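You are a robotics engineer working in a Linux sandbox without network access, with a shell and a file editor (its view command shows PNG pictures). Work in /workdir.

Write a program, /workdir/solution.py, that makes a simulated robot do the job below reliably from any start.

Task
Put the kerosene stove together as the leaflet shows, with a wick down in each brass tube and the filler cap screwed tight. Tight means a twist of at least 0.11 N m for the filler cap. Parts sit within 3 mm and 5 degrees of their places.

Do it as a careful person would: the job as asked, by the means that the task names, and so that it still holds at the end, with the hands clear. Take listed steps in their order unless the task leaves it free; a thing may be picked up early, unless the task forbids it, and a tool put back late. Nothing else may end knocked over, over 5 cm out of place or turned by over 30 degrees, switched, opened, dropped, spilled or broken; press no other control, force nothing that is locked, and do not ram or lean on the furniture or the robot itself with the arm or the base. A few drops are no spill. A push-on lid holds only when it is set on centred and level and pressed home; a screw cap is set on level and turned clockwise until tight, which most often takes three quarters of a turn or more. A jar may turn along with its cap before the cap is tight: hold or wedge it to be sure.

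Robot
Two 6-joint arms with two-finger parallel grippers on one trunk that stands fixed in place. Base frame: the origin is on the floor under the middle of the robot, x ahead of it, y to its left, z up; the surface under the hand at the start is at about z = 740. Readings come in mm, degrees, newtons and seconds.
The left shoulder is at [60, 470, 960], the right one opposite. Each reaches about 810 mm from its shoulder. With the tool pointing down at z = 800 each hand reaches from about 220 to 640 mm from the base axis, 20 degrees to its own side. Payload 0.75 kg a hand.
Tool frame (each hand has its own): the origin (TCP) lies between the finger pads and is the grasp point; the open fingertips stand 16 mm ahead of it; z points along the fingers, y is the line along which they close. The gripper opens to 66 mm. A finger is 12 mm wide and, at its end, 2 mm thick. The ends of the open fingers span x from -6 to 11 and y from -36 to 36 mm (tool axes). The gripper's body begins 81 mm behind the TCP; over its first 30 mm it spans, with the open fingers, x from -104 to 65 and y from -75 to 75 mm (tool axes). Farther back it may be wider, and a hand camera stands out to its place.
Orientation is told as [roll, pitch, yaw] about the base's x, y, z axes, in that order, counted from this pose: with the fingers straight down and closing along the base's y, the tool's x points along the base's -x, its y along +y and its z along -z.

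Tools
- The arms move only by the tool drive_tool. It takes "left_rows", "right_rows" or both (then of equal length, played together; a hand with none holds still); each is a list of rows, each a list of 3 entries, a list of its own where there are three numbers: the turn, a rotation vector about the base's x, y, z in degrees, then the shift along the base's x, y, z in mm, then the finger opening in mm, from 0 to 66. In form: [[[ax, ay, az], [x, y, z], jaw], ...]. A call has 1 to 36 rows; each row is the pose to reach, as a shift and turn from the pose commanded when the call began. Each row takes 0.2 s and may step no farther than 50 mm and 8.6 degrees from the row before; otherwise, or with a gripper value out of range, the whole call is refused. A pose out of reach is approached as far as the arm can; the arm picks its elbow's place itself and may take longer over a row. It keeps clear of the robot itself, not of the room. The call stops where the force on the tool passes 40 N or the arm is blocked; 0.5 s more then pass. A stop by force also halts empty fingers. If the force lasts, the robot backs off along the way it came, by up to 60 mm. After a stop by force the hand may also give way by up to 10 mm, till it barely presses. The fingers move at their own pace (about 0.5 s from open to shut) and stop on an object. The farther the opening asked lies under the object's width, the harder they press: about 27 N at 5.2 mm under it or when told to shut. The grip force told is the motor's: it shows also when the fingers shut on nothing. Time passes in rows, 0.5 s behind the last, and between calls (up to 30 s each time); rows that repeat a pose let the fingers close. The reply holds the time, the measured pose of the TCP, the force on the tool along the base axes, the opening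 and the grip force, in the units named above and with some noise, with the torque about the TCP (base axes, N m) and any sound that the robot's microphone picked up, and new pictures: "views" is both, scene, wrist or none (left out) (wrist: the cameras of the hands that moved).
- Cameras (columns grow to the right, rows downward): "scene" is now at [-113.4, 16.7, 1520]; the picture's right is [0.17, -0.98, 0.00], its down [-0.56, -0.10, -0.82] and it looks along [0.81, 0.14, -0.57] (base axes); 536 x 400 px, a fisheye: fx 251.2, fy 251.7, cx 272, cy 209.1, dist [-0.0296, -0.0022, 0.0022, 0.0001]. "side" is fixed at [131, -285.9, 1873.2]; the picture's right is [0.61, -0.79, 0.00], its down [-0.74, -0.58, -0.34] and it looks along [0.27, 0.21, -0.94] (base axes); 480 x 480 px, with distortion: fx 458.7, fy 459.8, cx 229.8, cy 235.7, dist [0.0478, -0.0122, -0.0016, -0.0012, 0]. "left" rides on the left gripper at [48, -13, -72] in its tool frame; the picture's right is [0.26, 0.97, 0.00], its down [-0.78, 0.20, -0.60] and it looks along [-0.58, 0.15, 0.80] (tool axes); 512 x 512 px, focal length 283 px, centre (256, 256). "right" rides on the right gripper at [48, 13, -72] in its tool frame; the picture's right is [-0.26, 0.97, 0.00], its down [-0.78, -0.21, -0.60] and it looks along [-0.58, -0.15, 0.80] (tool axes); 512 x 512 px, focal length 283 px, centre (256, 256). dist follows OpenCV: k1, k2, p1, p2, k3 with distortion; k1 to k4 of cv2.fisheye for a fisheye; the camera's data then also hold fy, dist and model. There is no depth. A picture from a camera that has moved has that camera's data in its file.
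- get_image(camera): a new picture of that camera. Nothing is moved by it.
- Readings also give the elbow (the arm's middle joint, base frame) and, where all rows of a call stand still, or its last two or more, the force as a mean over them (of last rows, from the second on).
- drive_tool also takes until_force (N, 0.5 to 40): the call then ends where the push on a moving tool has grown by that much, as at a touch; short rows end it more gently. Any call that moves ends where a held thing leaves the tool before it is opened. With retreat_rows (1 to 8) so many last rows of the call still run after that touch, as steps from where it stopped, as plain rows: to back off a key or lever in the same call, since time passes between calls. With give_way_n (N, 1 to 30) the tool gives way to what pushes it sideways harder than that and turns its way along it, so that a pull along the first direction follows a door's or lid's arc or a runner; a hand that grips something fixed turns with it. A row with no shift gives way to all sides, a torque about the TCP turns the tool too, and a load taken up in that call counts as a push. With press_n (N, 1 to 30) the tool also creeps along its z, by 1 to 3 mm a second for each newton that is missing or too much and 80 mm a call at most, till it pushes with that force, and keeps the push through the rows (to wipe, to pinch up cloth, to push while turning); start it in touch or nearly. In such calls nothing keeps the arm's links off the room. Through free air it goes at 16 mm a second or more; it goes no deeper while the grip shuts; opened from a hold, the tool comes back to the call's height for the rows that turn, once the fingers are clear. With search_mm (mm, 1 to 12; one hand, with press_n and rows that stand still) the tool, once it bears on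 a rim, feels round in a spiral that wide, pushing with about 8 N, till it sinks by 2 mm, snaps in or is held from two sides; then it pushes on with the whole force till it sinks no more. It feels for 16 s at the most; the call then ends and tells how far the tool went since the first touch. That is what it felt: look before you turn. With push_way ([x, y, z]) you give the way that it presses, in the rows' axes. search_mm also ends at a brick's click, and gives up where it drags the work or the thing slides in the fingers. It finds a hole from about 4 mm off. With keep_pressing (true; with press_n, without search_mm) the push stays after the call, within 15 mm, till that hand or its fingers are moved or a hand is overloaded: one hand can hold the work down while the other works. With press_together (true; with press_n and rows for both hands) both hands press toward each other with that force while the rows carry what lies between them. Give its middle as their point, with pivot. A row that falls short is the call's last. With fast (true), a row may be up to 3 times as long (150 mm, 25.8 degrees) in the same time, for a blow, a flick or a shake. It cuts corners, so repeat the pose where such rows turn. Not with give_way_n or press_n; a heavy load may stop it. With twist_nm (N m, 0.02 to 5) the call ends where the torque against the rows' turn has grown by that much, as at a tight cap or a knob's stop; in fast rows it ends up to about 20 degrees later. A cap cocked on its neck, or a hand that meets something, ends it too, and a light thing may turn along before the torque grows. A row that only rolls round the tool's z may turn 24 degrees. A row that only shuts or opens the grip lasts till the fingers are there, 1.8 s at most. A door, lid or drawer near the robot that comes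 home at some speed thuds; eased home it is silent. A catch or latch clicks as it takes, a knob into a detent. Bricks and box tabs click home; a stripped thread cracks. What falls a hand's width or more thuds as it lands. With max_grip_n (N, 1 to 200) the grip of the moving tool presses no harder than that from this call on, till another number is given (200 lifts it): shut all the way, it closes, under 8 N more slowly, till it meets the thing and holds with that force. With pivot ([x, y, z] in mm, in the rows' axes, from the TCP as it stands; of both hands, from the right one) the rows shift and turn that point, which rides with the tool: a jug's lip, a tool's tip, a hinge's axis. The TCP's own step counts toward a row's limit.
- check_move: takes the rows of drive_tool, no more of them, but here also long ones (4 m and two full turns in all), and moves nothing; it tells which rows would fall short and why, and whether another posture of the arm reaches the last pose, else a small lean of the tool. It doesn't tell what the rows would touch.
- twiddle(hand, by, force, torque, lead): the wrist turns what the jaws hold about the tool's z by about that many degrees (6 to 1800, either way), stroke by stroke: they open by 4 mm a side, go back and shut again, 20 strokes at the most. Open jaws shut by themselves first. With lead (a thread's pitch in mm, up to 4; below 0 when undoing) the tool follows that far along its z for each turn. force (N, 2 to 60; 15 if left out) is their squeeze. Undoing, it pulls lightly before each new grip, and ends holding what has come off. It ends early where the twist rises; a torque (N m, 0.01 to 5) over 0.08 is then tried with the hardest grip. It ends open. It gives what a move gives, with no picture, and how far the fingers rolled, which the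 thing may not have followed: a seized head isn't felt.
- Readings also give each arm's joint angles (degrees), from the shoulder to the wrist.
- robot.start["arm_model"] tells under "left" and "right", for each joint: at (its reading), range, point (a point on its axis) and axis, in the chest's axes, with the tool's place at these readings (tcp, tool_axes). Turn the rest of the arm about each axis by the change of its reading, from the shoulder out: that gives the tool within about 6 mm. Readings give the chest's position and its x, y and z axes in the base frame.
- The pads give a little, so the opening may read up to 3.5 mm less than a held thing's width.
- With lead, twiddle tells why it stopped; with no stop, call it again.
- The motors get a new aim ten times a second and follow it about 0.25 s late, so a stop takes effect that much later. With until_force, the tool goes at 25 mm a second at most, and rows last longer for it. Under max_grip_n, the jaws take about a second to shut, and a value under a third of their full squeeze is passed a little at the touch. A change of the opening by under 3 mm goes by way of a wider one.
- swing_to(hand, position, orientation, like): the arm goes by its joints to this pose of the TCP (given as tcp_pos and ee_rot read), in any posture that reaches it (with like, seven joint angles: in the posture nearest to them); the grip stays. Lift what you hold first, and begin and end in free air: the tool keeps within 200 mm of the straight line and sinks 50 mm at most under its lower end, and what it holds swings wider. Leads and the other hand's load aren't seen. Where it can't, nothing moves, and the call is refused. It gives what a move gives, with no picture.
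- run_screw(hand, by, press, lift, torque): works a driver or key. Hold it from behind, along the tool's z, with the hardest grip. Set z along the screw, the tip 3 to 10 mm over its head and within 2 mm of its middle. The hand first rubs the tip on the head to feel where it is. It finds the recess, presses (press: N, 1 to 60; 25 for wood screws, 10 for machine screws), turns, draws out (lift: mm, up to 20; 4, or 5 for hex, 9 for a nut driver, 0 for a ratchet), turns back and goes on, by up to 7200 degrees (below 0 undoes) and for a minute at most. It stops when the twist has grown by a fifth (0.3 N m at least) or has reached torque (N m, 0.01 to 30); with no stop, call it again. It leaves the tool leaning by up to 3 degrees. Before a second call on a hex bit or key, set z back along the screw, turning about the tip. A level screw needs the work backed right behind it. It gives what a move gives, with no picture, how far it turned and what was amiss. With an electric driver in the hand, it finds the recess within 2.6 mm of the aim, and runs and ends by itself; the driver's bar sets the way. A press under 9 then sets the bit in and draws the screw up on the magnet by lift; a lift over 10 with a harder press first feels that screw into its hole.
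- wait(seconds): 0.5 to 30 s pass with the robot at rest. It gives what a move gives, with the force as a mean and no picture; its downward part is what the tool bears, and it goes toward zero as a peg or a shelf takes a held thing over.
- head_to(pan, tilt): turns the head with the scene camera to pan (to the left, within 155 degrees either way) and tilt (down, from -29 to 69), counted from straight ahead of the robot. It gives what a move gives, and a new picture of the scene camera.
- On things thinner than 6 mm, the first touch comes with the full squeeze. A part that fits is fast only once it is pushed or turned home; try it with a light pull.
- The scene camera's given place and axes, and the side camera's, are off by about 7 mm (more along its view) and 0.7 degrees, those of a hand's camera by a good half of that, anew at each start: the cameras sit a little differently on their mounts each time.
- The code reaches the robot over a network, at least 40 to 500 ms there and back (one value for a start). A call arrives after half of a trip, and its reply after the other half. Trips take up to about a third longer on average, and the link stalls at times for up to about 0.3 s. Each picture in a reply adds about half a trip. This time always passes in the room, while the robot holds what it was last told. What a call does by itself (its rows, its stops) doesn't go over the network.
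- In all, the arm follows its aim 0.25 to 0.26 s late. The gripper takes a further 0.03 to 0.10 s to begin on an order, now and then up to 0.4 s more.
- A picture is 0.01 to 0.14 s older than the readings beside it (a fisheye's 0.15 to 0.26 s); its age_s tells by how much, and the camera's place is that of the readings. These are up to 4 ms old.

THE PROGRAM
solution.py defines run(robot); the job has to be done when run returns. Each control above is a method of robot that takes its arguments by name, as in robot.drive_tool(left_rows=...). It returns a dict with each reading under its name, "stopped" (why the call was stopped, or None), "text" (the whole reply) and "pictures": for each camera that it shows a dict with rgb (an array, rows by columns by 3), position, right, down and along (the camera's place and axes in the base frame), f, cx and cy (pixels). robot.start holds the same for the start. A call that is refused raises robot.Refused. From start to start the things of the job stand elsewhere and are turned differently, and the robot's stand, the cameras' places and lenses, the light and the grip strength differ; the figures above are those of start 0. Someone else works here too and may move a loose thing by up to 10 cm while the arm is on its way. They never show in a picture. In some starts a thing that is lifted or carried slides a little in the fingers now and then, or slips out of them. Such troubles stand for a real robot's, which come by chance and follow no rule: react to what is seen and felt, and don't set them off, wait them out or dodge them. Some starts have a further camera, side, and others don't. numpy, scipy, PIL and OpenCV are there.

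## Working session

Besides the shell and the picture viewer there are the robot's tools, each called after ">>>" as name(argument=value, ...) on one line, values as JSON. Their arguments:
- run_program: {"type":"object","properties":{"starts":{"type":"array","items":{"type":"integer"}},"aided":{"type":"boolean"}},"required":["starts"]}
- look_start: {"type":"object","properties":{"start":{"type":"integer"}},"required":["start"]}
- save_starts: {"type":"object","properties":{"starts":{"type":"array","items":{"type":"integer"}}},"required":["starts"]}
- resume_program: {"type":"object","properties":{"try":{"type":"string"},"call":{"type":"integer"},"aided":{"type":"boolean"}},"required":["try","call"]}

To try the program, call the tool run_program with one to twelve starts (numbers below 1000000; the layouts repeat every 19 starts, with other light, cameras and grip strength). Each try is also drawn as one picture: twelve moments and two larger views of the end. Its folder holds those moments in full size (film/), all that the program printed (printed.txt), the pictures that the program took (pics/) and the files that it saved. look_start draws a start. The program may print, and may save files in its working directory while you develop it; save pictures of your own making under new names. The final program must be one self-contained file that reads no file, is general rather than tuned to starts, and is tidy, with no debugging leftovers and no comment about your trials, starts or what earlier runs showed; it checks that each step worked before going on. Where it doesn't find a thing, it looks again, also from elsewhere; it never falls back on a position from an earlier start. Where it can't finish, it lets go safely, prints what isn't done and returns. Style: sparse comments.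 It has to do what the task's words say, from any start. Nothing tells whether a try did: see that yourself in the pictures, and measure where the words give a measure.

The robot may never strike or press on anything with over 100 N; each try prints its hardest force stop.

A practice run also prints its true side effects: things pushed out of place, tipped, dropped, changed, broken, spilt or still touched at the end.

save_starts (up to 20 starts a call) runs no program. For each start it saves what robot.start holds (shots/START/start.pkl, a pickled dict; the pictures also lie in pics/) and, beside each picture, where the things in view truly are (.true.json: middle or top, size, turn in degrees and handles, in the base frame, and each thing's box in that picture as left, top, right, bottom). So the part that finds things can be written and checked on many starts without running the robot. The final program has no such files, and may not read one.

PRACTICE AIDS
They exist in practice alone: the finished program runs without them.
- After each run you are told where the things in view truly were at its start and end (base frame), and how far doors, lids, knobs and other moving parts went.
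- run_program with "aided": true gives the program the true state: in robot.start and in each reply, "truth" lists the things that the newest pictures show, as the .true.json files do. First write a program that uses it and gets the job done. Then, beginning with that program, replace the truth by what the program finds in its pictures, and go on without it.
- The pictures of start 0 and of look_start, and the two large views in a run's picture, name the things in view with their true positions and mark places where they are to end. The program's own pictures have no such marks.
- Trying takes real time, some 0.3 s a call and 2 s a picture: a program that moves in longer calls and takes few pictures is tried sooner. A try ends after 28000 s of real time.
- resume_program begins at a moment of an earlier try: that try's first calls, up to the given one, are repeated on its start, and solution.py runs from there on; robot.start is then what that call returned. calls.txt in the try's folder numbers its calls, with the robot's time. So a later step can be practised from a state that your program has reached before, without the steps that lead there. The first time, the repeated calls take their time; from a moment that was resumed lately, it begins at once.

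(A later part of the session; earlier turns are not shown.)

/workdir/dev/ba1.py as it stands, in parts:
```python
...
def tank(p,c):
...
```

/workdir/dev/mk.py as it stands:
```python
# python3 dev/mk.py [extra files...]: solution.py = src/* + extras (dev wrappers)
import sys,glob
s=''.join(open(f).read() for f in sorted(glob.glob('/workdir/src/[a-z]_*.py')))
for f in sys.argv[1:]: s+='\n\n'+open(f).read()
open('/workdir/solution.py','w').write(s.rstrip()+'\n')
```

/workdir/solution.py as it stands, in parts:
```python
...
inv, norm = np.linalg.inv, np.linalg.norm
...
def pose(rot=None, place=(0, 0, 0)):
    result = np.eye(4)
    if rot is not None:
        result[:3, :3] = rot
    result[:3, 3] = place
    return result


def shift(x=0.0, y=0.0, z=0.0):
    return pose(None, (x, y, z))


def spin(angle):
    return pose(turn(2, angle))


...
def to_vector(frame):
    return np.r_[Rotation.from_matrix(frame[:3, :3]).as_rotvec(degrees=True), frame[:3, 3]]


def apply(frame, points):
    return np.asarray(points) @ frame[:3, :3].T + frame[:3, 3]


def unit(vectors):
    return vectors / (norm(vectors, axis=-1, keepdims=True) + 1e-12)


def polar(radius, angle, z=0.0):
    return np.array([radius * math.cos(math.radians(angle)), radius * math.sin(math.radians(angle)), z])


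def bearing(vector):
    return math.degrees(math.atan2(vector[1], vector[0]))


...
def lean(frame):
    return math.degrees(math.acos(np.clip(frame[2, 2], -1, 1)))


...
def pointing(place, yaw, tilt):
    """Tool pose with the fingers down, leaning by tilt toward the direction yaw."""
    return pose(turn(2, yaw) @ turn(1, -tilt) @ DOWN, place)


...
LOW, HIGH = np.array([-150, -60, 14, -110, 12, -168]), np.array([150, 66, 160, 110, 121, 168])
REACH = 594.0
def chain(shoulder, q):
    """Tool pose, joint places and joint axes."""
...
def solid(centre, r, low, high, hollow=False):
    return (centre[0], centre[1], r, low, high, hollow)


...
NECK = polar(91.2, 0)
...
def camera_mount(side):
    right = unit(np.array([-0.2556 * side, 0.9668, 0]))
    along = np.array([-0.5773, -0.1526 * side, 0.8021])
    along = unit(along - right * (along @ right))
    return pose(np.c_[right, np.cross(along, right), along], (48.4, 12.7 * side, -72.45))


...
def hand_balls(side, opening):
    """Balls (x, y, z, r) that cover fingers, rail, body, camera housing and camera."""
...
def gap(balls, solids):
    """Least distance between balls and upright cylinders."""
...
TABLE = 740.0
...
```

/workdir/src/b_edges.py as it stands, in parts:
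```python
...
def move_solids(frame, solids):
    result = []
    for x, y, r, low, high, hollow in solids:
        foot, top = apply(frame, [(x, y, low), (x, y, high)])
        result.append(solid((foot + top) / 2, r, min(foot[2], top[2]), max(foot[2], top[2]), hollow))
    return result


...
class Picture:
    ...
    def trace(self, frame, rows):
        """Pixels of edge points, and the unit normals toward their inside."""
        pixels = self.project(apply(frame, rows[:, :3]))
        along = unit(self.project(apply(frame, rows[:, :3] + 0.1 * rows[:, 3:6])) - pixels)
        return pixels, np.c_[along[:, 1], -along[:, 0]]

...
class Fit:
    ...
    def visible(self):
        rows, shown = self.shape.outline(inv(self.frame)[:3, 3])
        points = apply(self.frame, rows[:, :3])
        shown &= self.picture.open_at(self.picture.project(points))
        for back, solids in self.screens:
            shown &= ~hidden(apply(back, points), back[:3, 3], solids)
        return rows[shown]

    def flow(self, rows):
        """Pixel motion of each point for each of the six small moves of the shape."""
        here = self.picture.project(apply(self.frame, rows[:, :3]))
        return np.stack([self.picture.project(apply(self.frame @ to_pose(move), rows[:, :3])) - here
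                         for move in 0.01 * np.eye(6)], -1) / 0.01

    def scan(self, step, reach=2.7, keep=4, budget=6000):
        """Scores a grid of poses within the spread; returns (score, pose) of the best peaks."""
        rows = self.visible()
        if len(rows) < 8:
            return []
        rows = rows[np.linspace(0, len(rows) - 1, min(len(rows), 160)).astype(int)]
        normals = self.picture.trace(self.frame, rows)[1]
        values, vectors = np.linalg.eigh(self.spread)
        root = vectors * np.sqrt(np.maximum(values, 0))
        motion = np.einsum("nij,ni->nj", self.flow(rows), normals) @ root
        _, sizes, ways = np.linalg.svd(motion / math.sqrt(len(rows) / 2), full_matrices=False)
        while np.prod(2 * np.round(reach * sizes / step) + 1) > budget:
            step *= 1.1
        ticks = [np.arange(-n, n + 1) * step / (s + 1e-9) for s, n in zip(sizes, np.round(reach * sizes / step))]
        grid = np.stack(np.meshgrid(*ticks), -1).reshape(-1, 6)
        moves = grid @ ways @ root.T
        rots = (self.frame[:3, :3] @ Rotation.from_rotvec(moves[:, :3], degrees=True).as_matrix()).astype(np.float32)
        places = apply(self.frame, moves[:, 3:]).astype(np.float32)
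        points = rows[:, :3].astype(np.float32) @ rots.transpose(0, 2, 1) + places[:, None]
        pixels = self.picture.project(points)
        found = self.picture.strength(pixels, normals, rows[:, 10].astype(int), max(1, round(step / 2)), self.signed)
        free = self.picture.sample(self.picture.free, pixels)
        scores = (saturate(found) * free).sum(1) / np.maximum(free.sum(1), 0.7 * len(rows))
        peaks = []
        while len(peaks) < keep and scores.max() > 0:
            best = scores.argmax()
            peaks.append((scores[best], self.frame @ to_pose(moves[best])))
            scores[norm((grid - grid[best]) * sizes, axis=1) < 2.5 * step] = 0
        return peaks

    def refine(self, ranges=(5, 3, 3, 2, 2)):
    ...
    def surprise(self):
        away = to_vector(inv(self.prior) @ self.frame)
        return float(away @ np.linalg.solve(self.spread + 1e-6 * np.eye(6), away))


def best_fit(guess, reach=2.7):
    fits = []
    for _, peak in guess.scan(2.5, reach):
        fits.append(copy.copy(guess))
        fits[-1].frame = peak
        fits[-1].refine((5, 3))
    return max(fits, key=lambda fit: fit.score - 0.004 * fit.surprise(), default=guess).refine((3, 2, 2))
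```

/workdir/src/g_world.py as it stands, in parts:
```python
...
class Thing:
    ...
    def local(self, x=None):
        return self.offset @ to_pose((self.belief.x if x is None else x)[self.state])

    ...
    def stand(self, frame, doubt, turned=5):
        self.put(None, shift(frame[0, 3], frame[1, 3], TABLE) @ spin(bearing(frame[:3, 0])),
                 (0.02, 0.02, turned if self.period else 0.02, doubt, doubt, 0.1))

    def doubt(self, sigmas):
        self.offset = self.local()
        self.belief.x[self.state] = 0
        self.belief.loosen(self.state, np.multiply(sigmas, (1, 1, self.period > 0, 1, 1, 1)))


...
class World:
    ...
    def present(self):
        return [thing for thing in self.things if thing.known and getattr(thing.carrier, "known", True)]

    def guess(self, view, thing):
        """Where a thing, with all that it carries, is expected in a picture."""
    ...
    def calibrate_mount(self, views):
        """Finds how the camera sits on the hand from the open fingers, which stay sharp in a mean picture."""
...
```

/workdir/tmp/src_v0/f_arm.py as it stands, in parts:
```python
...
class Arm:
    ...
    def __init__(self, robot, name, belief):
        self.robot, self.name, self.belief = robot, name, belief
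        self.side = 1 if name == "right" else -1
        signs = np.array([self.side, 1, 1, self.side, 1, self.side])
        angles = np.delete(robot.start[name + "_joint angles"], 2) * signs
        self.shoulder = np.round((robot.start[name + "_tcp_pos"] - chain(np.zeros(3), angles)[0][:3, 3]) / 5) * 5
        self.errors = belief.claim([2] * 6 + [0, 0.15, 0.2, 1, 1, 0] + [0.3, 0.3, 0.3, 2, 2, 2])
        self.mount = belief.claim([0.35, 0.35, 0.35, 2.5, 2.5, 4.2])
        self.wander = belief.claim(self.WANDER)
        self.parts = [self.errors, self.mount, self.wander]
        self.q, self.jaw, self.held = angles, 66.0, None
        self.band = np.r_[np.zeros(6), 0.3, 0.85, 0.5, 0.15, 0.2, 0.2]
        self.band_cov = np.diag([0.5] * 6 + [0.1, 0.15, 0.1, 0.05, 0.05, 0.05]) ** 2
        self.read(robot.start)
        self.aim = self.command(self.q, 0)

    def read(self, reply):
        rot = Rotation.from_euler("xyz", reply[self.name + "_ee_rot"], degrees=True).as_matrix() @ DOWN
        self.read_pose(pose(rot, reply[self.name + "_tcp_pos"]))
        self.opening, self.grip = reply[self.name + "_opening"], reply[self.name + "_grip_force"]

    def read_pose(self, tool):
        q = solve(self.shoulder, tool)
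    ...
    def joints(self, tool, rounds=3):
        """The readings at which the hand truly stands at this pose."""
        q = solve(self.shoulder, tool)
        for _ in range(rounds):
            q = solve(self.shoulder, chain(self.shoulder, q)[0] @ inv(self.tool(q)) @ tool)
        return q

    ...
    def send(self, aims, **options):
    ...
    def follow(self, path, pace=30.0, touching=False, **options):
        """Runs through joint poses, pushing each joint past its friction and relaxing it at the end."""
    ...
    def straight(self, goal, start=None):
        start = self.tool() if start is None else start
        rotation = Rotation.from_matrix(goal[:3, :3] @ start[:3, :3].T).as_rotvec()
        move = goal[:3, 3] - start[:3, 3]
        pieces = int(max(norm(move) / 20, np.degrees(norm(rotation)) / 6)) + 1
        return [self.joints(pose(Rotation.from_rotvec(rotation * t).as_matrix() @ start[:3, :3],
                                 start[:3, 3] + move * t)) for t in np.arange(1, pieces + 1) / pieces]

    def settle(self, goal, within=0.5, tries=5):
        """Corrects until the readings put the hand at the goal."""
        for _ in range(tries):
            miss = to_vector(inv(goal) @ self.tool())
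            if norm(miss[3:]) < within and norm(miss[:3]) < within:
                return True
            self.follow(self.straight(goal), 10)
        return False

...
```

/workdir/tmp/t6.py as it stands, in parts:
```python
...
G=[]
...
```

```bash
cd /workdir; python3 - <<'EOF'
s=open('src/b_edges.py').read()
old=s[s.index('    def scan(self'):s.index('        while np.prod')]
new='''    def freedom(self, rows):
        """The moves of one sigma that shift the edges independently, and by how many pixels they do."""
        values, vectors = np.linalg.eigh(self.spread)
        root = vectors * np.sqrt(np.maximum(values, 0))
        motion = np.einsum("nij,ni->nj", self.flow(rows), self.picture.trace(self.frame, rows)[1]) @ root
        _, sizes, ways = np.linalg.svd(motion / math.sqrt(len(rows) / 2), full_matrices=False)
        return ways @ root.T, sizes

    def scan(self, step, reach=2.7, keep=4, budget=6000):
        """Scores a grid of poses within the spread; returns (score, pose) of the best peaks."""
        rows = self.visible()
        if len(rows) < 8:
            return []
        rows = rows[np.linspace(0, len(rows) - 1, min(len(rows), 160)).astype(int)]
        normals = self.picture.trace(self.frame, rows)[1]
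        ways, sizes = self.freedom(rows)
'''
s=s.replace(old,new).replace("moves = grid @ ways @ root.T","moves = grid @ ways")
old=s[s.index('def best_fit'):]
new='''def best_fit(guess, reach=2.7):
    blur = guess.freedom(guess.visible())[1][2]
    wide = [span for span in (20, 16, 12, 8) if span < 8 * blur]
    fits = []
    for i, (_, peak) in enumerate(guess.scan(2.5, reach, 4 + len(wide))):
        for ranges in [wide] + [[]] * (len(wide) > 0 and i < 3):
            fits.append(copy.copy(guess))
            fits[-1].frame = peak
            fits[-1].refine(ranges + [5, 3])
    return max(fits, key=lambda fit: fit.score - 0.004 * fit.surprise(), default=guess).refine((3, 2, 2))


'''
s=s.replace(old,new)
open('src/b_edges.py','w').write(s)
s=open('tmp/t6.py').read()
s=s[:s.index('g=G[0]')]+'''
t0=time.time(); s=np.array([best_fit(g).score for g in G]); print((s>.5).sum(),len(s),round((time.time()-t0)/len(s),2),(s*100).astype(int).tolist())
'''
open('tmp/t6.py','w').write(s)
EOF
python3 tmp/t6.py
```

```text
46 47 0.52 [68, 79, 71, 78, 66, 70, 72, 73, 66, 72, 69, 81, 53, 60, 60, 76, 80, 78, 78, 70, 72, 74, 67, 75, 72, 69, 72, 75, 65, 72, 71, 79, 74, 78, 79, 61, 66, 65, 74, 60, 69, 71, 76, 41, 79, 74, 72]
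```

```bash
cd /workdir; python3 - <<'EOF'
s=open('src/f_arm.py').read()
old=s[s.index('    def settle(self'):]
new='''    def settle(self, goal, within=0.6, tries=5):
        """Corrects until the readings put the hand at the goal; height and turn matter less."""
        for _ in range(tries):
            tool = self.tool()
            miss, turned = goal[:3, 3] - tool[:3, 3], norm(to_vector(inv(goal) @ tool)[:3])
            if norm(miss[:2]) < within and abs(miss[2]) < 2.5 * within and turned < 0.5 + within:
                return True
            self.follow(self.straight(goal), 10)
        return False

    def set_jaw(self, opening, **options):
        self.jaw = opening
        self.send([self.aim] * 3, **options)

    def strain(self, tool):
        """Zero for an easy pose, over one for a pose out of reach."""
        q = self.joints(tool, 1)
        span = norm(chain(np.zeros(3), q)[1][-1])
        return max(0, 1 + (span - REACH) / 40, 1 - min((q - LOW).min(), (HIGH - q).min()) / 15)


'''
s=s.replace(old,new)
s=s.replace("self.q, self.jaw, self.held = angles, 66.0, None","self.q, self.jaw, self.held, self.force = angles, 66.0, None, np.zeros(3)")
s=s.replace('''reply[self.name + "_grip_force"]
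''','''reply[self.name + "_grip_force"]
        self.force, self.torque = np.array(reply[self.name + "_force"]), np.array(reply[self.name + "_torque"])
''')
open('src/f_arm.py','w').write(s)
EOF
cat > src/h_motion.py <<'EOF'
# ---------------------------------------------------------------- moving among the things

class Trouble(Exception):
    """A step did not work."""


def load_balls(frame, shape):
    points = [(x, y, 0) + polar(r, angle, z) for x, y, r, low, high, _ in shape.body
              for z in (low, high) for angle in range(0, 360, 20 if r > 20 else 90)]
    return np.pad(apply(frame, points), ((0, 0), (0, 1)))


def raised(frame, height):
    return shift(z=max(height - frame[2, 3], 0)) @ frame


class Motion(World):
    def __init__(self, robot):
        super().__init__(robot)
        self.bounds = [solid((400, 0), 2000, 0, TABLE - 3)]

    def obstacles(self, *ignored):
        solids = list(self.bounds)
        for thing in self.present():
            if thing not in ignored and not isinstance(thing.carrier, Arm):
                solids += move_solids(thing.pose(), thing.shape.body)
        return np.array(solids)

    @staticmethod
    def clearance(tool, balls, solids):
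        return gap(np.c_[apply(tool, balls[:, :3]), balls[:, 3]], solids)

    def route(self, arm, goal):
        """The lowest way to a pose that is clear: up, across by the joints, and down."""
        balls, solids, start = hand_balls(arm.side, arm.opening), self.obstacles(), arm.tool()
        if arm.held:
            balls = np.vstack([balls, load_balls(arm.held.local(), arm.held.shape)])

        def room(path):
            return min(self.clearance(arm.tool(q), balls, solids) for q in path)

        ends, options = min(room([arm.q, arm.joints(goal)]), 8), []
        for height in np.arange(max(start[2, 3], goal[2, 3]), 1200, 20):
            up, down = arm.straight(raised(start, height)), arm.straight(goal, raised(goal, height))
            over = arm.joints(raised(goal, height))
            across = list(np.linspace(up[-1], over, int(np.abs(over - up[-1]).max() / 3) + 2))
            options.append((min(room(across) - 20, room(up + down) - ends + 2), up + [over] + down))
            if options[-1][0] >= 0:
                break
        spare, path = max(options, key=lambda option: option[0])
        if spare < -12:
            raise Trouble("no clear way for the %s arm" % arm.name)
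        return path

    def travel(self, arm, goal):
        stopped = arm.follow(self.route(arm, goal))
        if stopped:
            raise Trouble("the %s arm was stopped on its way: %s" % (arm.name, stopped))

    def park(self, arm):
        if arm.tool()[1, 3] * arm.side > -500 or arm.tool()[2, 3] < 1050:
            self.travel(arm, pointing((330, -arm.side * 520, 1080), 0, 10))

    def vantage(self, arm, target, distance, swing=0.0):
        """A pose in reach from which the hand's camera sees a place from about that far."""
        solids, balls = self.obstacles(), hand_balls(arm.side, 66)
        for farther, tilt in itertools.product(range(0, 400, 25), (0, 12, 24, 36)):
            tool = pointing((0, 0, 0), bearing(target - arm.shoulder) + swing, tilt)
            sight = tool @ camera_mount(arm.side)
            tool[:3, 3] = target - apply(sight, unit(np.array([0, -0.25, 1])) * (distance + farther))
            if arm.strain(tool) < 0.8 and self.clearance(tool, balls, solids) > 35:
                return tool
        return None


EOF
cat > dev/trace.py <<'EOF'
import pickle, time
np.set_printoptions(precision=1,suppress=True,linewidth=170)
NAMES={'stove tank':'tank','wick block':'block','filler cap':'cap','narrow pierced sleeve':'narrow','wide pierced sleeve':'wide','heat shield':'shield','pan support':'support'}
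class Spy:
    def __init__(s,r): s.r=r; s.start=r.start; s.Refused=r.Refused; s.n=0; s.truth=r.start.get('truth'); s.last=r.start
    def __getattr__(s,k):
        def f(**a):
            s.n+=1; o=getattr(s.r,k)(**a); s.last=o
            if o.get('truth') and o.get('pictures'): s.truth=o['truth']
            if k!='get_image':
                if o.get('stopped'): LOG('  stopped:',o['stopped'])
                for l in o['text'].split('\n'):
                    if any(w in l.lower() for w in('sound','reach','short','click','thud','crack','heard')): LOG('  text:',l[:200])
            return o
        return f
_log=open('log.txt','w'); SPY=[None]
def LOG(*a): print('[%d]'%SPY[0].n,*a,file=_log,flush=True)
def truepose(t):
    k=NAMES[t['name']]; c=np.array(t['centre'],float); T=shift(c[0],c[1],740)
    if k=='tank': return T@spin(t['yaw']-90)
    if k=='support': return T@spin(t['yaw']-90)@shift(12.5,0,0)
    return T@spin(t['yaw'])
def TRUTH(name): return [(t['centre'],t['yaw'],t['tilt'],t['foot_top_z']) for t in SPY[0].truth or [] if name in t['name']]
_bf=best_fit; LAST=[None]
def best_fit(g,reach=2.7): LAST[0]=_bf(g,reach); return LAST[0]
_view=World.view
def view(self,arm):
    v=_view(self,arm); v.n=SPY[0].n; v.im=None; return v
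World.view=view
_match=World.match
def match(self,v,thing,*a,**k):
    before=thing.pose(); r=_match(self,v,thing,*a,**k)
    if r is None: LOG('  see',thing.name,'out of sight'); return r
    f=LAST[0]; LOG('  see %s %s %.2f/%.0f n%d'%(thing.name,'ok' if r else 'NO',f.score,f.surprise(),f.count),to_vector(inv(f.prior)@f.frame))
    if getattr(v,'im',None) is None: v.im=(255*(np.clip(np.exp(v.picture.log)-10,0,255)[:,:,::-1]/255)**.75).astype(np.uint8); v.im=cv2.resize(v.im,None,fx=1.5,fy=1.5,interpolation=cv2.INTER_CUBIC)
    rows=f.visible()
    if len(rows):
        for u in f.picture.trace(f.frame,rows)[0]: cv2.circle(v.im,tuple(int(x) for x in((u+.5)*1.5-.5)*16),12,(0,255,0) if r else(0,0,255),-1,cv2.LINE_AA,4)
    cv2.putText(v.im,str(SPY[0].n),(5,20),0,.7,(0,255,255),2); cv2.imwrite('v%04d.jpg'%SPY[0].n,v.im,[1,85])
    return r
World.match=match
def aided_start(W):
    robot=W.robot
    for t in robot.start['truth']:
        if t['name'] in NAMES: getattr(W,NAMES[t['name']]).stand(truepose(t),6,3)
    for a in W.arms:
        p=a.tool()[:3,3]; a.follow([a.joints(pointing((p[0],p[1],1060),0,10))]); W.park(a)
    o=robot.head_to(pan=0,tilt=48)
    for t in o['truth']:
        if t['name'] in NAMES: getattr(W,NAMES[t['name']]).stand(truepose(t),6,3)
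    W.bounds.append(solid(W.tank.place+(500,0,0),300,0,1010))
def calibrate(W,a):
    vs=[]
    for d,sw in((330,0),(280,35),(280,-35),(240,0)):
        W.travel(a,W.vantage(a,W.tank.place+(0,0,90),d,sw)); v=W.view(a); vs.append(v)
        if len(vs)==3: LOG('mount',W.calibrate_mount(vs),W.belief.x[a.mount])
        for t in W.things[:7]:
            if t.known and len(W.guess(v,t).visible())>40: W.match(v,t,.5)
EOF
cat > dev/p1.py <<'EOF'
PAD=np.array([3.5,0,7.])
def grasp(point,yaw,tilt): return pointing(point,yaw,tilt)@shift(*-PAD)
def ST(a,goal=None):
    return 'op %.1f grip %.0f F%s T%s'%(a.opening,a.grip,a.force,(100*a.torque).round())+(' miss %s'%(a.tool()[:3,3]-goal[:3,3]) if goal is not None else '')
def pick(W,a,th,G,opening,also=()):
    a.jaw=opening
    goal=lambda: th.pose()@G
    seen=th.carrier or th
    W.travel(a,goal()@shift(z=-70)); v=W.view(a); W.match(v,seen,.3)
    W.travel(a,shift(z=25)@goal()); v=W.view(a); W.match(v,seen,.3)
    a.settle(shift(z=20)@goal())
    a.follow(a.straight(goal()),10); LOG('down',ST(a,goal())); a.settle(goal(),.8,2); LOG('down',ST(a,goal()))
    v=W.view(a); W.match(v,seen,.3); LOG('seen',ST(a,goal()))
    a.set_jaw(0); LOG('shut',ST(a,goal()))
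    off=inv(a.tool())@th.pose(); off[1,3]=inv(G)[1,3]
    th.put(a,off,(2,2,2*(th.period>0),1,1,1)); a.held=th
    a.follow(a.straight(shift(z=45)@a.tool()),15); LOG('lifted',ST(a))
    v=W.view(a); W.match(v,th,.3); LOG('in hand',to_vector(G@th.local()),'lean',lean(th.pose()),TRUTH(th.name)[:1],th.place)
def hover(W,a,th,seat,h):
    goal=lambda h: shift(z=h)@W.tank.pose()@seat@inv(th.local())
    for k,hh in enumerate(h):
        if k==0: W.travel(a,goal(hh))
        else: a.settle(goal(hh))
        v=W.view(a); W.match(v,W.tank); th.doubt((.5,.5,.5,.2,.2,.2)); W.match(v,th,.3); LOG('hover',hh,ST(a,goal(hh)),'in hand',to_vector(th.local()))
    a.settle(goal(h[-1]),.5); LOG('settled',ST(a,goal(h[-1])))
    return goal
def run(robot):
    robot=SPY[0]=Spy(robot); W=Motion(robot); aided_start(W); R,L=W.arms
    a=min(W.arms,key=lambda a:norm(apply(W.tank.pose(),NECK)-a.shoulder)); calibrate(W,a)
    cap=W.cap; cap.offset=shift(*cap.place)@spin(bearing(cap.place-a.shoulder)); W.belief.x[cap.state]=0
    G=grasp((0,0,11),0,10)
    pick(W,a,cap,G,48)
    seat=shift(*NECK)@shift(z=72)@spin(180+20)
    goal=hover(W,a,cap,seat,(40,8))
    for h in(2,-2,-5,-8):
        a.follow(a.straight(goal(h)),5,True); LOG('press',h,ST(a,goal(0)))
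    v=W.view(a); W.match(v,W.tank); LOG(TRUTH('filler'),cap.place)
    G=inv(cap.local())
    for k in range(10):
        base=W.tank.pose()@seat@shift(z=(a.tool()@inv(G))[2,3]-(740+72))
        st=a.follow([a.joints(shift(z=-2)@base@spin(-t)@G) for t in range(5,51,5)],40,True,twist_nm=.2)
        LOG('stroke',k,st,ST(a,base@spin(-50)@G),'turn',bearing((inv(base)@a.tool()@inv(G))[:3,0]),'z',(a.tool()@inv(G))[2,3])
        a.set_jaw(40)
        a.follow([a.joints(base@spin(-t)@G) for t in range(40,-1,-10)],40); a.settle(base@G,.8,2)
        v=W.view(a); W.match(v,W.tank); LOG(TRUTH('filler'),TRUTH('tank'))
        if st: break
        a.set_jaw(0)
    a.set_jaw(42); a.held=None; cap.put(W.tank,seat@shift(z=-10),(0,0,0,0,0,0)); a.follow(a.straight(shift(z=60)@a.tool())); W.match(W.view(a),W.tank); W.park(a)
EOF
python3 dev/mk.py dev/trace.py dev/p1.py; python3 -c "import ast;ast.parse(open('solution.py').read())"
```

```text
(no output)
```

>>> run_program(starts=[0,8], aided=true)

```text
start 0: the program ran to its end; ended at 205 s after 100 calls; force stops 0; side effects: none; picture: runs/012_start0/film.png
truly, at the start (base frame, mm): stove tank middle [490.0, -139.0, 841.0], turned -84.0 degrees; stove wick middle [290.0, 169.0, 774.0], turned -100.0 degrees; stove wick middle [283.0, 134.0, 774.0], turned -100.0 degrees; stove wick middle [277.0, 98.0, 774.0], turned -100.0 degrees; stove wick middle [329.0, 162.0, 774.0], turned -100.0 degrees; stove wick middle [322.0, 127.0, 774.0], turned -100.0 degrees; stove wick middle [316.0, 91.0, 774.0], turned -100.0 degrees; narrow pierced sleeve middle [306.0, -282.0, 776.0], turned 105.0 degrees; wide pierced sleeve middle [571.0, 276.0, 778.0], turned 58.0 degrees; heat shield middle [520.0,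 105.0, 786.0], turned -96.0 degrees; pan support middle [483.0, -401.0, 751.0], turned 66.0 degrees; filler cap middle [338.0, 27.0, 748.0], turned 170.0 degrees; wick block middle [303.0, 130.0, 753.0], turned -100.0 degrees; tube cap middle [344.0, 436.0, 755.0], turned -90.0 degrees; steaming tube middle [455.0, 510.0, 802.0], turned -90.0 degrees; steaming tube middle [560.0, 480.0, 802.0], turned -90.0 degrees
truly, at the end (base frame, mm): stove tank middle [490.0, -138.0, 841.0], turned -84.0 degrees; stove wick middle [290.0, 169.0, 774.0], turned -100.0 degrees; stove wick middle [283.0, 134.0, 774.0], turned -100.0 degrees; stove wick middle [277.0, 98.0, 774.0], turned -100.0 degrees; stove wick middle [329.0, 162.0, 774.0], turned -100.0 degrees; stove wick middle [322.0, 127.0, 774.0], turned -100.0 degrees; stove wick middle [316.0, 91.0, 774.0], turned -100.0 degrees; narrow pierced sleeve middle [306.0, -282.0, 776.0], turned 105.0 degrees; wide pierced sleeve middle [571.0, 276.0, 778.0], turned 58.0 degrees; heat shield middle [520.0, 105.0, 786.0], turned -96.0 degrees; pan support middle [483.0, -401.0, 751.0], turned 66.0 degrees; filler cap middle [398.0, -148.0, 811.0], turned 1.0 degrees; steaming tube middle [455.0, 510.0, 802.0], turned -90.0 degrees; tube cap middle [332.0, 528.0, 755.0], turned -90.0 degrees; tube cap middle [344.0, 436.0, 755.0], turned -90.0 degrees; tube cap middle [320.0, 620.0, 755.0], turned -90.0 degrees

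start 8: the program ran to its end; ended at 190 s after 94 calls; force stops 0; side effects: none; picture: runs/012_start8/film.png
truly, at the start (base frame, mm): stove tank middle [481.0, -24.0, 841.0], turned -89.0 degrees; stove wick middle [322.0, 229.0, 774.0], turned -97.0 degrees; stove wick middle [317.0, 194.0, 774.0], turned -97.0 degrees; stove wick middle [313.0, 158.0, 774.0], turned -97.0 degrees; stove wick middle [361.0, 225.0, 774.0], turned -97.0 degrees; stove wick middle [357.0, 189.0, 774.0], turned -97.0 degrees; stove wick middle [353.0, 153.0, 774.0], turned -97.0 degrees; narrow pierced sleeve middle [286.0, -147.0, 776.0], turned 13.0 degrees; wide pierced sleeve middle [532.0, 337.0, 778.0], turned 98.0 degrees; heat shield middle [560.0, 175.0, 786.0], turned -90.0 degrees; pan support middle [485.0, -292.0, 751.0], turned 173.0 degrees; filler cap middle [272.0, -48.0, 748.0], turned 25.0 degrees; wick block middle [337.0, 191.0, 753.0], turned -97.0 degrees; tube cap middle [344.0, 536.0, 755.0], turned -90.0 degrees; steaming tube middle [455.0, 610.0, 802.0], turned -90.0 degrees
truly, at the end (base frame, mm): stove tank middle [480.0, -24.0, 841.0], turned -89.0 degrees; stove wick middle [322.0, 229.0, 774.0], turned -97.0 degrees; stove wick middle [317.0, 194.0, 774.0], turned -97.0 degrees; stove wick middle [313.0, 158.0, 774.0], turned -97.0 degrees; stove wick middle [361.0, 225.0, 774.0], turned -97.0 degrees; stove wick middle [357.0, 189.0, 774.0], turned -97.0 degrees; stove wick middle [353.0, 153.0, 774.0], turned -97.0 degrees; narrow pierced sleeve middle [286.0, -147.0, 776.0], turned 13.0 degrees; wide pierced sleeve middle [532.0, 337.0, 778.0], turned 98.0 degrees; heat shield middle [560.0, 175.0, 786.0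], turned -90.0 degrees; pan support middle [485.0, -292.0, 751.0], turned 173.0 degrees; filler cap middle [388.0, -26.0, 811.0], turned -8.0 degrees; steaming tube middle [455.0, 610.0, 802.0], turned -90.0 degrees; tube cap middle [344.0, 536.0, 755.0], turned -90.0 degrees; tube cap middle [332.0, 628.0, 755.0], turned -90.0 degrees; steaming tube middle [560.0, 580.0, 802.0], turned -90.0 degrees
```

```bash
cd /workdir; cat runs/012_start0/log.txt; ls runs/012_start0; tail -22 runs/012_start8/log.txt
```

```text
[7]   see tank ok 0.73/1 n503 [-1.5  0.1 -0.7  4.5 -6.2 10.6]
[7]   see heat shield ok 0.69/0 n48 [ 0.  -0.  -0.1  0.7  1.1 -0. ]
[7]   see pan support ok 0.63/0 n125 [ 0.   0.   0.3 -2.7  0.2  0. ]
[7]   see filler cap ok 0.60/0 n47 [ 0.   0.   0.   0.   0.4 -0. ]
[9]   see tank ok 0.69/5 n514 [-0.1  0.4 -0.1 -4.4  2.8 -0.7]
[9]   see heat shield ok 0.71/1 n196 [-0.  -0.1  0.1  0.2 -0.7 -0.3]
[9]   see wide sleeve ok 0.75/0 n101 [-0.   0.1 -0.1 -0.2 -1.5 -0.4]
[11] mount True [-0.2  0.1  0.2  2.6 -0.9  6.5]
[11]   see tank ok 0.74/2 n523 [-0.2 -0.   0.1  1.1 -1.9 -0.5]
[11]   see pan support ok 0.59/3 n116 [-0.1 -0.  -0.1 -0.5 -0.9  0.7]
[13]   see tank ok 0.76/2 n486 [-0.1  0.  -0.   0.5  0.6 -0.7]
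[13]   see pan support ok 0.73/0 n64 [-0.  -0.  -0.   0.1 -0.2  0.2]
[15]   see filler cap ok 0.46/2 n48 [ 0.   0.2 -0.1 -2.7  1.1 -1.8]
[17]   see filler cap ok 0.36/1 n48 [-0.   0.1  0.   0.1 -0.1 -1.2]
[23] down op 47.8 grip 0 F[-1.5 -2.2  0.3] T[ 4. -5. -3.] miss [-0.3 -0.5 -0.2]
[23] down op 47.8 grip 0 F[-1.5 -2.2  0.3] T[ 4. -5. -3.] miss [-0.3 -0.5 -0.2]
[24]   see filler cap NO 0.22/1 n48 [ 0.   0.  -0.1  0.1 -0.5 -0.5]
[24] seen op 47.8 grip 0 F[-1.5 -2.2  0.3] T[ 4. -5. -3.] miss [ 0.2 -0.6 -0.5]
[25] shut op 28.6 grip 27 F[-1.4 -3.1  0.9] T[ 7. -4. -1.] miss [-1.1 -0.9 -0.5]
[26] lifted op 28.6 grip 27 F[ 1.6  2.4 -2.5] T[-5. -5.  2.]
[27]   see filler cap ok 0.58/2 n26 [ 0.7  2.1 -0.   0.7 -0.6 -0.6]
[27] in hand [ 0.7  1.6 -0.1  2.1 -0.6  0. ] lean 2.266004049943551 [([337.0, 27.0, 791.0], 170.0, 0, [783.0, 799.0])] [337.2  26.1 781.6]
[29]   see tank ok 0.68/7 n243 [-0.  -0.1 -0.   3.   0.1 -2.3]
[29]   see filler cap ok 0.56/0 n26 [ 0.4 -0.2 -0.   0.  -0.2 -0.1]
[29] hover 40 op 28.6 grip 27 F[ 0.4 -0.1  0.8] T[-3.  1.  3.] miss [ 3.2 -0.5  0.3] in hand [   0.4 -168.6    1.6    3.3   -0.8   18.3]
[33]   see tank ok 0.68/0 n194 [-0.   0.1 -0.   0.1 -0.   0. ]
[33]   see filler cap ok 0.62/0 n27 [ 0.3 -0.3  0.   0.1 -0.1 -0. ]
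[33] hover 8 op 28.6 grip 27 F[-1.  -0.9  0.6] T[ 1. -3. -6.] miss [ 0.8 -0.6 -0.4] in hand [   0.4 -168.8    2.1    3.3   -0.8   18.4]
[34] settled op 28.6 grip 26 F[-1.9 -2.7 -0.8] T[ 4. -3.  2.] miss [-0.1  0.3 -0.2]
[35] press 2 op 28.6 grip 27 F[-1.3 -1.8  0.3] T[ 3. -2. -1.] miss [-0.1  0.1  2.1]
[36] press -2 op 28.6 grip 27 F[-0.8  0.1 -0.1] T[ 3. -2.  0.] miss [-0.1  0.  -2.4]
[37] press -5 op 28.6 grip 26 F[-0.8 -1.   1.6] T[ 8. -5.  0.] miss [-0.  -0.1 -4.5]
[38] press -8 op 28.6 grip 27 F[1.3 0.  1.7] T[-3.  2.  4.] miss [ 1.2  0.6 -5.8]
[39]   see tank ok 0.70/1 n172 [-0.   0.1  0.  -0.  -0.2 -0.1]
[39] [([398.0, -148.0, 817.0], 135.0, 3, [808.0, 826.0])] [ 399.4 -149.4  806.2]
[40] stroke 0 None op 28.2 grip 27 F[-1.7 -3.8 -1.4] T[ 32. -16.   5.] miss [ 0.4 -0.2 -3.2] turn -49.93473332791609 z 803.0093602874387
[45]   see tank ok 0.69/2 n225 [-0.   0.1 -0.1  0.5 -0.4 -0.6]
[45] [([399.0, -148.0, 813.0], 84.0, 0, [805.0, 821.0])] [([490.0, -138.0, 841.0], -84.0, 0, [740.0, 942.0])]
[47] stroke 1 None op 28.9 grip 27 F[-3.4 -4.4  3.2] T[3. 6. 4.] miss [-0.5 -0.2 -0.7] turn -49.82069825150018 z 805.7341222017243
[52]   see tank ok 0.68/1 n225 [-0.1  0.1  0.   0.4 -0.3 -0.5]
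[52] [([399.0, -148.0, 813.0], 34.0, 0, [805.0, 821.0])] [([490.0, -139.0, 841.0], -84.0, 0, [740.0, 942.0])]
[54] stroke 2 None op 28.4 grip 27 F[-0.7 -3.6  2.1] T[-2. -6.  6.] miss [ 1.5 -0.4 -0.7] turn -49.884484541860346 z 808.0906178813055
[58]   see tank ok 0.67/2 n226 [-0.   0.1 -0.2  0.6 -0.4 -0.4]
[58] [([398.0, -148.0, 813.0], -12.0, 0, [805.0, 821.0])] [([490.0, -138.0, 841.0], -84.0, 0, [740.0, 942.0])]
[60] stroke 3 None op 28.8 grip 27 F[-3.8 -4.1  2.8] T[10. -9.  8.] miss [-0.8  0.6 -0.6] turn -49.85605048914085 z 807.5445920240026
[63]   see tank ok 0.69/1 n225 [-0.   0.1 -0.1  0.2 -0.3 -0.3]
[63] [([399.0, -148.0, 813.0], -63.0, 0, [805.0, 821.0])] [([490.0, -138.0, 841.0], -84.0, 0, [740.0, 942.0])]
[65] stroke 4 None op 29.0 grip 27 F[-3.1 -4.1  4.9] T[-7. 10.  3.] miss [-1.   0.9 -0.6] turn -49.59473436688534 z 807.8707859011191
[68]   see tank ok 0.68/1 n229 [-0.   0.1 -0.1  0.5 -0.3 -0.2]
[68] [([398.0, -148.0, 812.0], -112.0, 0, [804.0, 820.0])] [([490.0, -138.0, 841.0], -84.0, 0, [740.0, 942.0])]
[70] stroke 5 None op 28.5 grip 27 F[-2.3 -3.3  3.3] T[-1.  6.  5.] miss [-0.1  0.1 -0.5] turn -49.81170514179711 z 809.0041227787123
[73]   see tank ok 0.68/1 n228 [-0.   0.1 -0.   0.4 -0.2 -0.1]
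[73] [([399.0, -148.0, 812.0], -160.0, 0, [804.0, 820.0])] [([490.0, -138.0, 841.0], -84.0, 0, [740.0, 942.0])]
[75] stroke 6 None op 28.7 grip 27 F[-2.8 -3.3  3.2] T[2. 5. 7.] miss [-0.4  0.1 -0.4] turn -49.65874300742063 z 809.7655124694088
[78]   see tank ok 0.69/1 n229 [-0.   0.1 -0.   0.3  0.  -0.3]
[78] [([398.0, -148.0, 812.0], 150.0, 0, [804.0, 820.0])] [([490.0, -138.0, 841.0], -84.0, 0, [740.0, 942.0])]
[80] stroke 7 None op 29.1 grip 27 F[-3.  -4.3  1.8] T[ 2. -9.  9.] miss [-0.7  0.3 -0.6] turn -49.42792844757382 z 809.4572622661658
[83]   see tank ok 0.69/1 n227 [-0.   0.1 -0.   0.2 -0.2 -0.2]
[83] [([398.0, -148.0, 811.0], 101.0, 0, [803.0, 819.0])] [([490.0, -138.0, 841.0], -84.0, 0, [740.0, 942.0])]
[85] stroke 8 None op 28.2 grip 27 F[-5.3 -5.   4.4] T[2. 0. 2.] miss [-0.6  0.5 -0.7] turn -49.72143767872817 z 809.4960640855395
[90]   see tank ok 0.69/1 n232 [-0.   0.1 -0.1  0.4  0.  -0.1]
[90] [([398.0, -148.0, 811.0], 51.0, 0, [803.0, 819.0])] [([490.0, -138.0, 841.0], -84.0, 0, [740.0, 942.0])]
[92] stroke 9 None op 28.8 grip 27 F[-3.5 -2.1  1.6] T[ 16. -12.   6.] miss [-0.3  0.2 -0.7] turn -49.62969037358906 z 809.5785413365024
[95]   see tank ok 0.68/1 n225 [-0.1  0.1 -0.   0.2 -0.3 -0.4]
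[95] [([398.0, -148.0, 811.0], 1.0, 0, [803.0, 819.0])] [([490.0, -138.0, 841.0], -84.0, 0, [740.0, 942.0])]
[99]   see tank ok 0.66/2 n345 [ 0.  -0.1 -0.1  0.8  0.5 -0.1]
calls.txt
film
film.png
log.txt
pics
printed.txt
solution.py
v0007.jpg
v0009.jpg
v0011.jpg
v0013.jpg
v0015.jpg
v0017.jpg
v0024.jpg
v0027.jpg
v0029.jpg
v0033.jpg
v0039.jpg
v0045.jpg
v0052.jpg
v0058.jpg
v0063.jpg
v0068.jpg
v0073.jpg
v0078.jpg
v0083.jpg
v0090.jpg
v0095.jpg
v0099.jpg
[54]   see tank ok 0.67/1 n215 [ 0.   0.1 -0.   0.4 -0.2 -0.3]
[54] [([389.0, -27.0, 813.0], -120.0, 0, [805.0, 821.0])] [([481.0, -24.0, 841.0], -89.0, 0, [740.0, 942.0])]
[56] stroke 2 None op 28.5 grip 33 F[-2.9 -5.6  0.8] T[ 13. -11.  -2.] miss [-0.3 -0.3 -0.5] turn -49.721532203348296 z 809.4405652144973
[60]   see tank ok 0.68/1 n216 [ 0.   0.1  0.   0.  -0.1 -0.4]
[60] [([389.0, -27.0, 812.0], -168.0, 0, [804.0, 820.0])] [([481.0, -24.0, 841.0], -89.0, 0, [740.0, 942.0])]
[62] stroke 3 None op 28.3 grip 33 F[-1.7 -4.2  0.5] T[ 16. -14.   9.] miss [-0.3 -0.3 -0.4] turn -49.66623281259074 z 810.4142555455853
[65]   see tank ok 0.66/1 n220 [ 0.   0.1  0.1  0.5 -0.  -0.2]
[65] [([388.0, -27.0, 812.0], 141.0, 0, [804.0, 820.0])] [([480.0, -25.0, 841.0], -88.0, 0, [740.0, 942.0])]
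[67] stroke 4 None op 28.7 grip 33 F[-2.5 -3.3  1.8] T[-7. -6.  6.] miss [ 0.2 -0.9 -0.5] turn -49.75184272668059 z 811.472324267951
[72]   see tank ok 0.66/1 n225 [ 0.   0.1  0.1  0.5 -0.1 -0.1]
[72] [([388.0, -27.0, 812.0], 92.0, 0, [804.0, 820.0])] [([480.0, -25.0, 841.0], -88.0, 0, [740.0, 942.0])]
[74] stroke 5 None op 27.4 grip 33 F[-0.7 -1.1  5.2] T[-12.  10.   4.] miss [ 1.3 -0.5 -0.1] turn -50.05564217216797 z 813.3485640240054
[78]   see tank ok 0.69/1 n221 [ 0.1  0.1  0.   0.5 -0.1 -0.1]
[78] [([388.0, -27.0, 812.0], 42.0, 0, [804.0, 820.0])] [([480.0, -24.0, 841.0], -89.0, 0, [740.0, 942.0])]
[80] stroke 6 None op 27.4 grip 33 F[-0.3 -2.4  1.9] T[-9.  8.  4.] miss [-0.3  0.3 -0.3] turn -49.8946657633028 z 813.2986114122184
[83]   see tank ok 0.68/1 n221 [ 0.1 -0.  -0.1  0.6  0.4 -0.4]
[83] [([388.0, -27.0, 811.0], -6.0, 0, [803.0, 819.0])] [([480.0, -24.0, 841.0], -89.0, 0, [740.0, 942.0])]
[85]   stopped: stopped in row 4 (right hand): the held thing left the tool; the commanded pose is now the measured one
[85] stroke 7 stopped in row 4 (right hand): the held thing left the tool; the commanded pose is now the measured one op 0.0 grip 23 F[2.2 2.6 3.8] T[-8.  3. -1.] miss [-0.5  2.5  2.9] turn -7.409637499916733 z 817.3840188150217
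[89]   see tank ok 0.68/2 n220 [-0.   0.1  0.  -0.2 -0.8  0.2]
[89] [([388.0, -26.0, 811.0], -8.0, 0, [803.0, 819.0])] [([480.0, -24.0, 841.0], -89.0, 0, [740.0, 942.0])]
[92]   see tank ok 0.64/1 n340 [-0.  -0.  -0.1  0.3 -0.1  0.1]
```

```bash
cd /workdir; cat > dev/vv.py <<'EOF'
# python3 dev/vv.py run cols n n n ...  (overlay pictures; 'r12' = raw picture of call 12)
import sys,cv2,numpy as np,glob
run=sys.argv[1]; cols=int(sys.argv[2]); ims=[]
for n in sys.argv[3:]:
    crop=None
    if ':' in n: n,c=n.split(':'); crop=[int(x) for x in c.split(',')]
    im=cv2.imread(f'/workdir/runs/{run}/v{int(n):04d}.jpg')
    if crop: x,y,w=crop; im=im[y:y+w,x:x+w]
    s=min(1500//cols,640); ims.append(cv2.resize(im,(s,s),interpolation=cv2.INTER_AREA if im.shape[0]>s else cv2.INTER_CUBIC))
while len(ims)%cols: ims.append(0*ims[0])
cv2.imwrite('/workdir/tmp/m.png',np.vstack([np.hstack(ims[r:r+cols]) for r in range(0,len(ims),cols)]))
EOF
python3 dev/vv.py 012_start0 3 17:150,0,500 24:150,0,500 27:150,0,500 33 39 95; ls runs/012_start0/pics | head -5; sed -n 38,48p runs/012_start0/calls.txt | cut -c1-300
```

```text
000_left.json
000_left.png
000_right.json
000_right.png
000_scene.json
38 79.3 s drive_tool
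39 79.5 s get_image
40 83.2 s drive_tool
41 84.4 s drive_tool
42 87.8 s drive_tool
43 89.5 s drive_tool
44 91.1 s drive_tool
45 91.2 s get_image
46 93.0 s drive_tool
47 96.5 s drive_tool
48 97.7 s drive_tool
```

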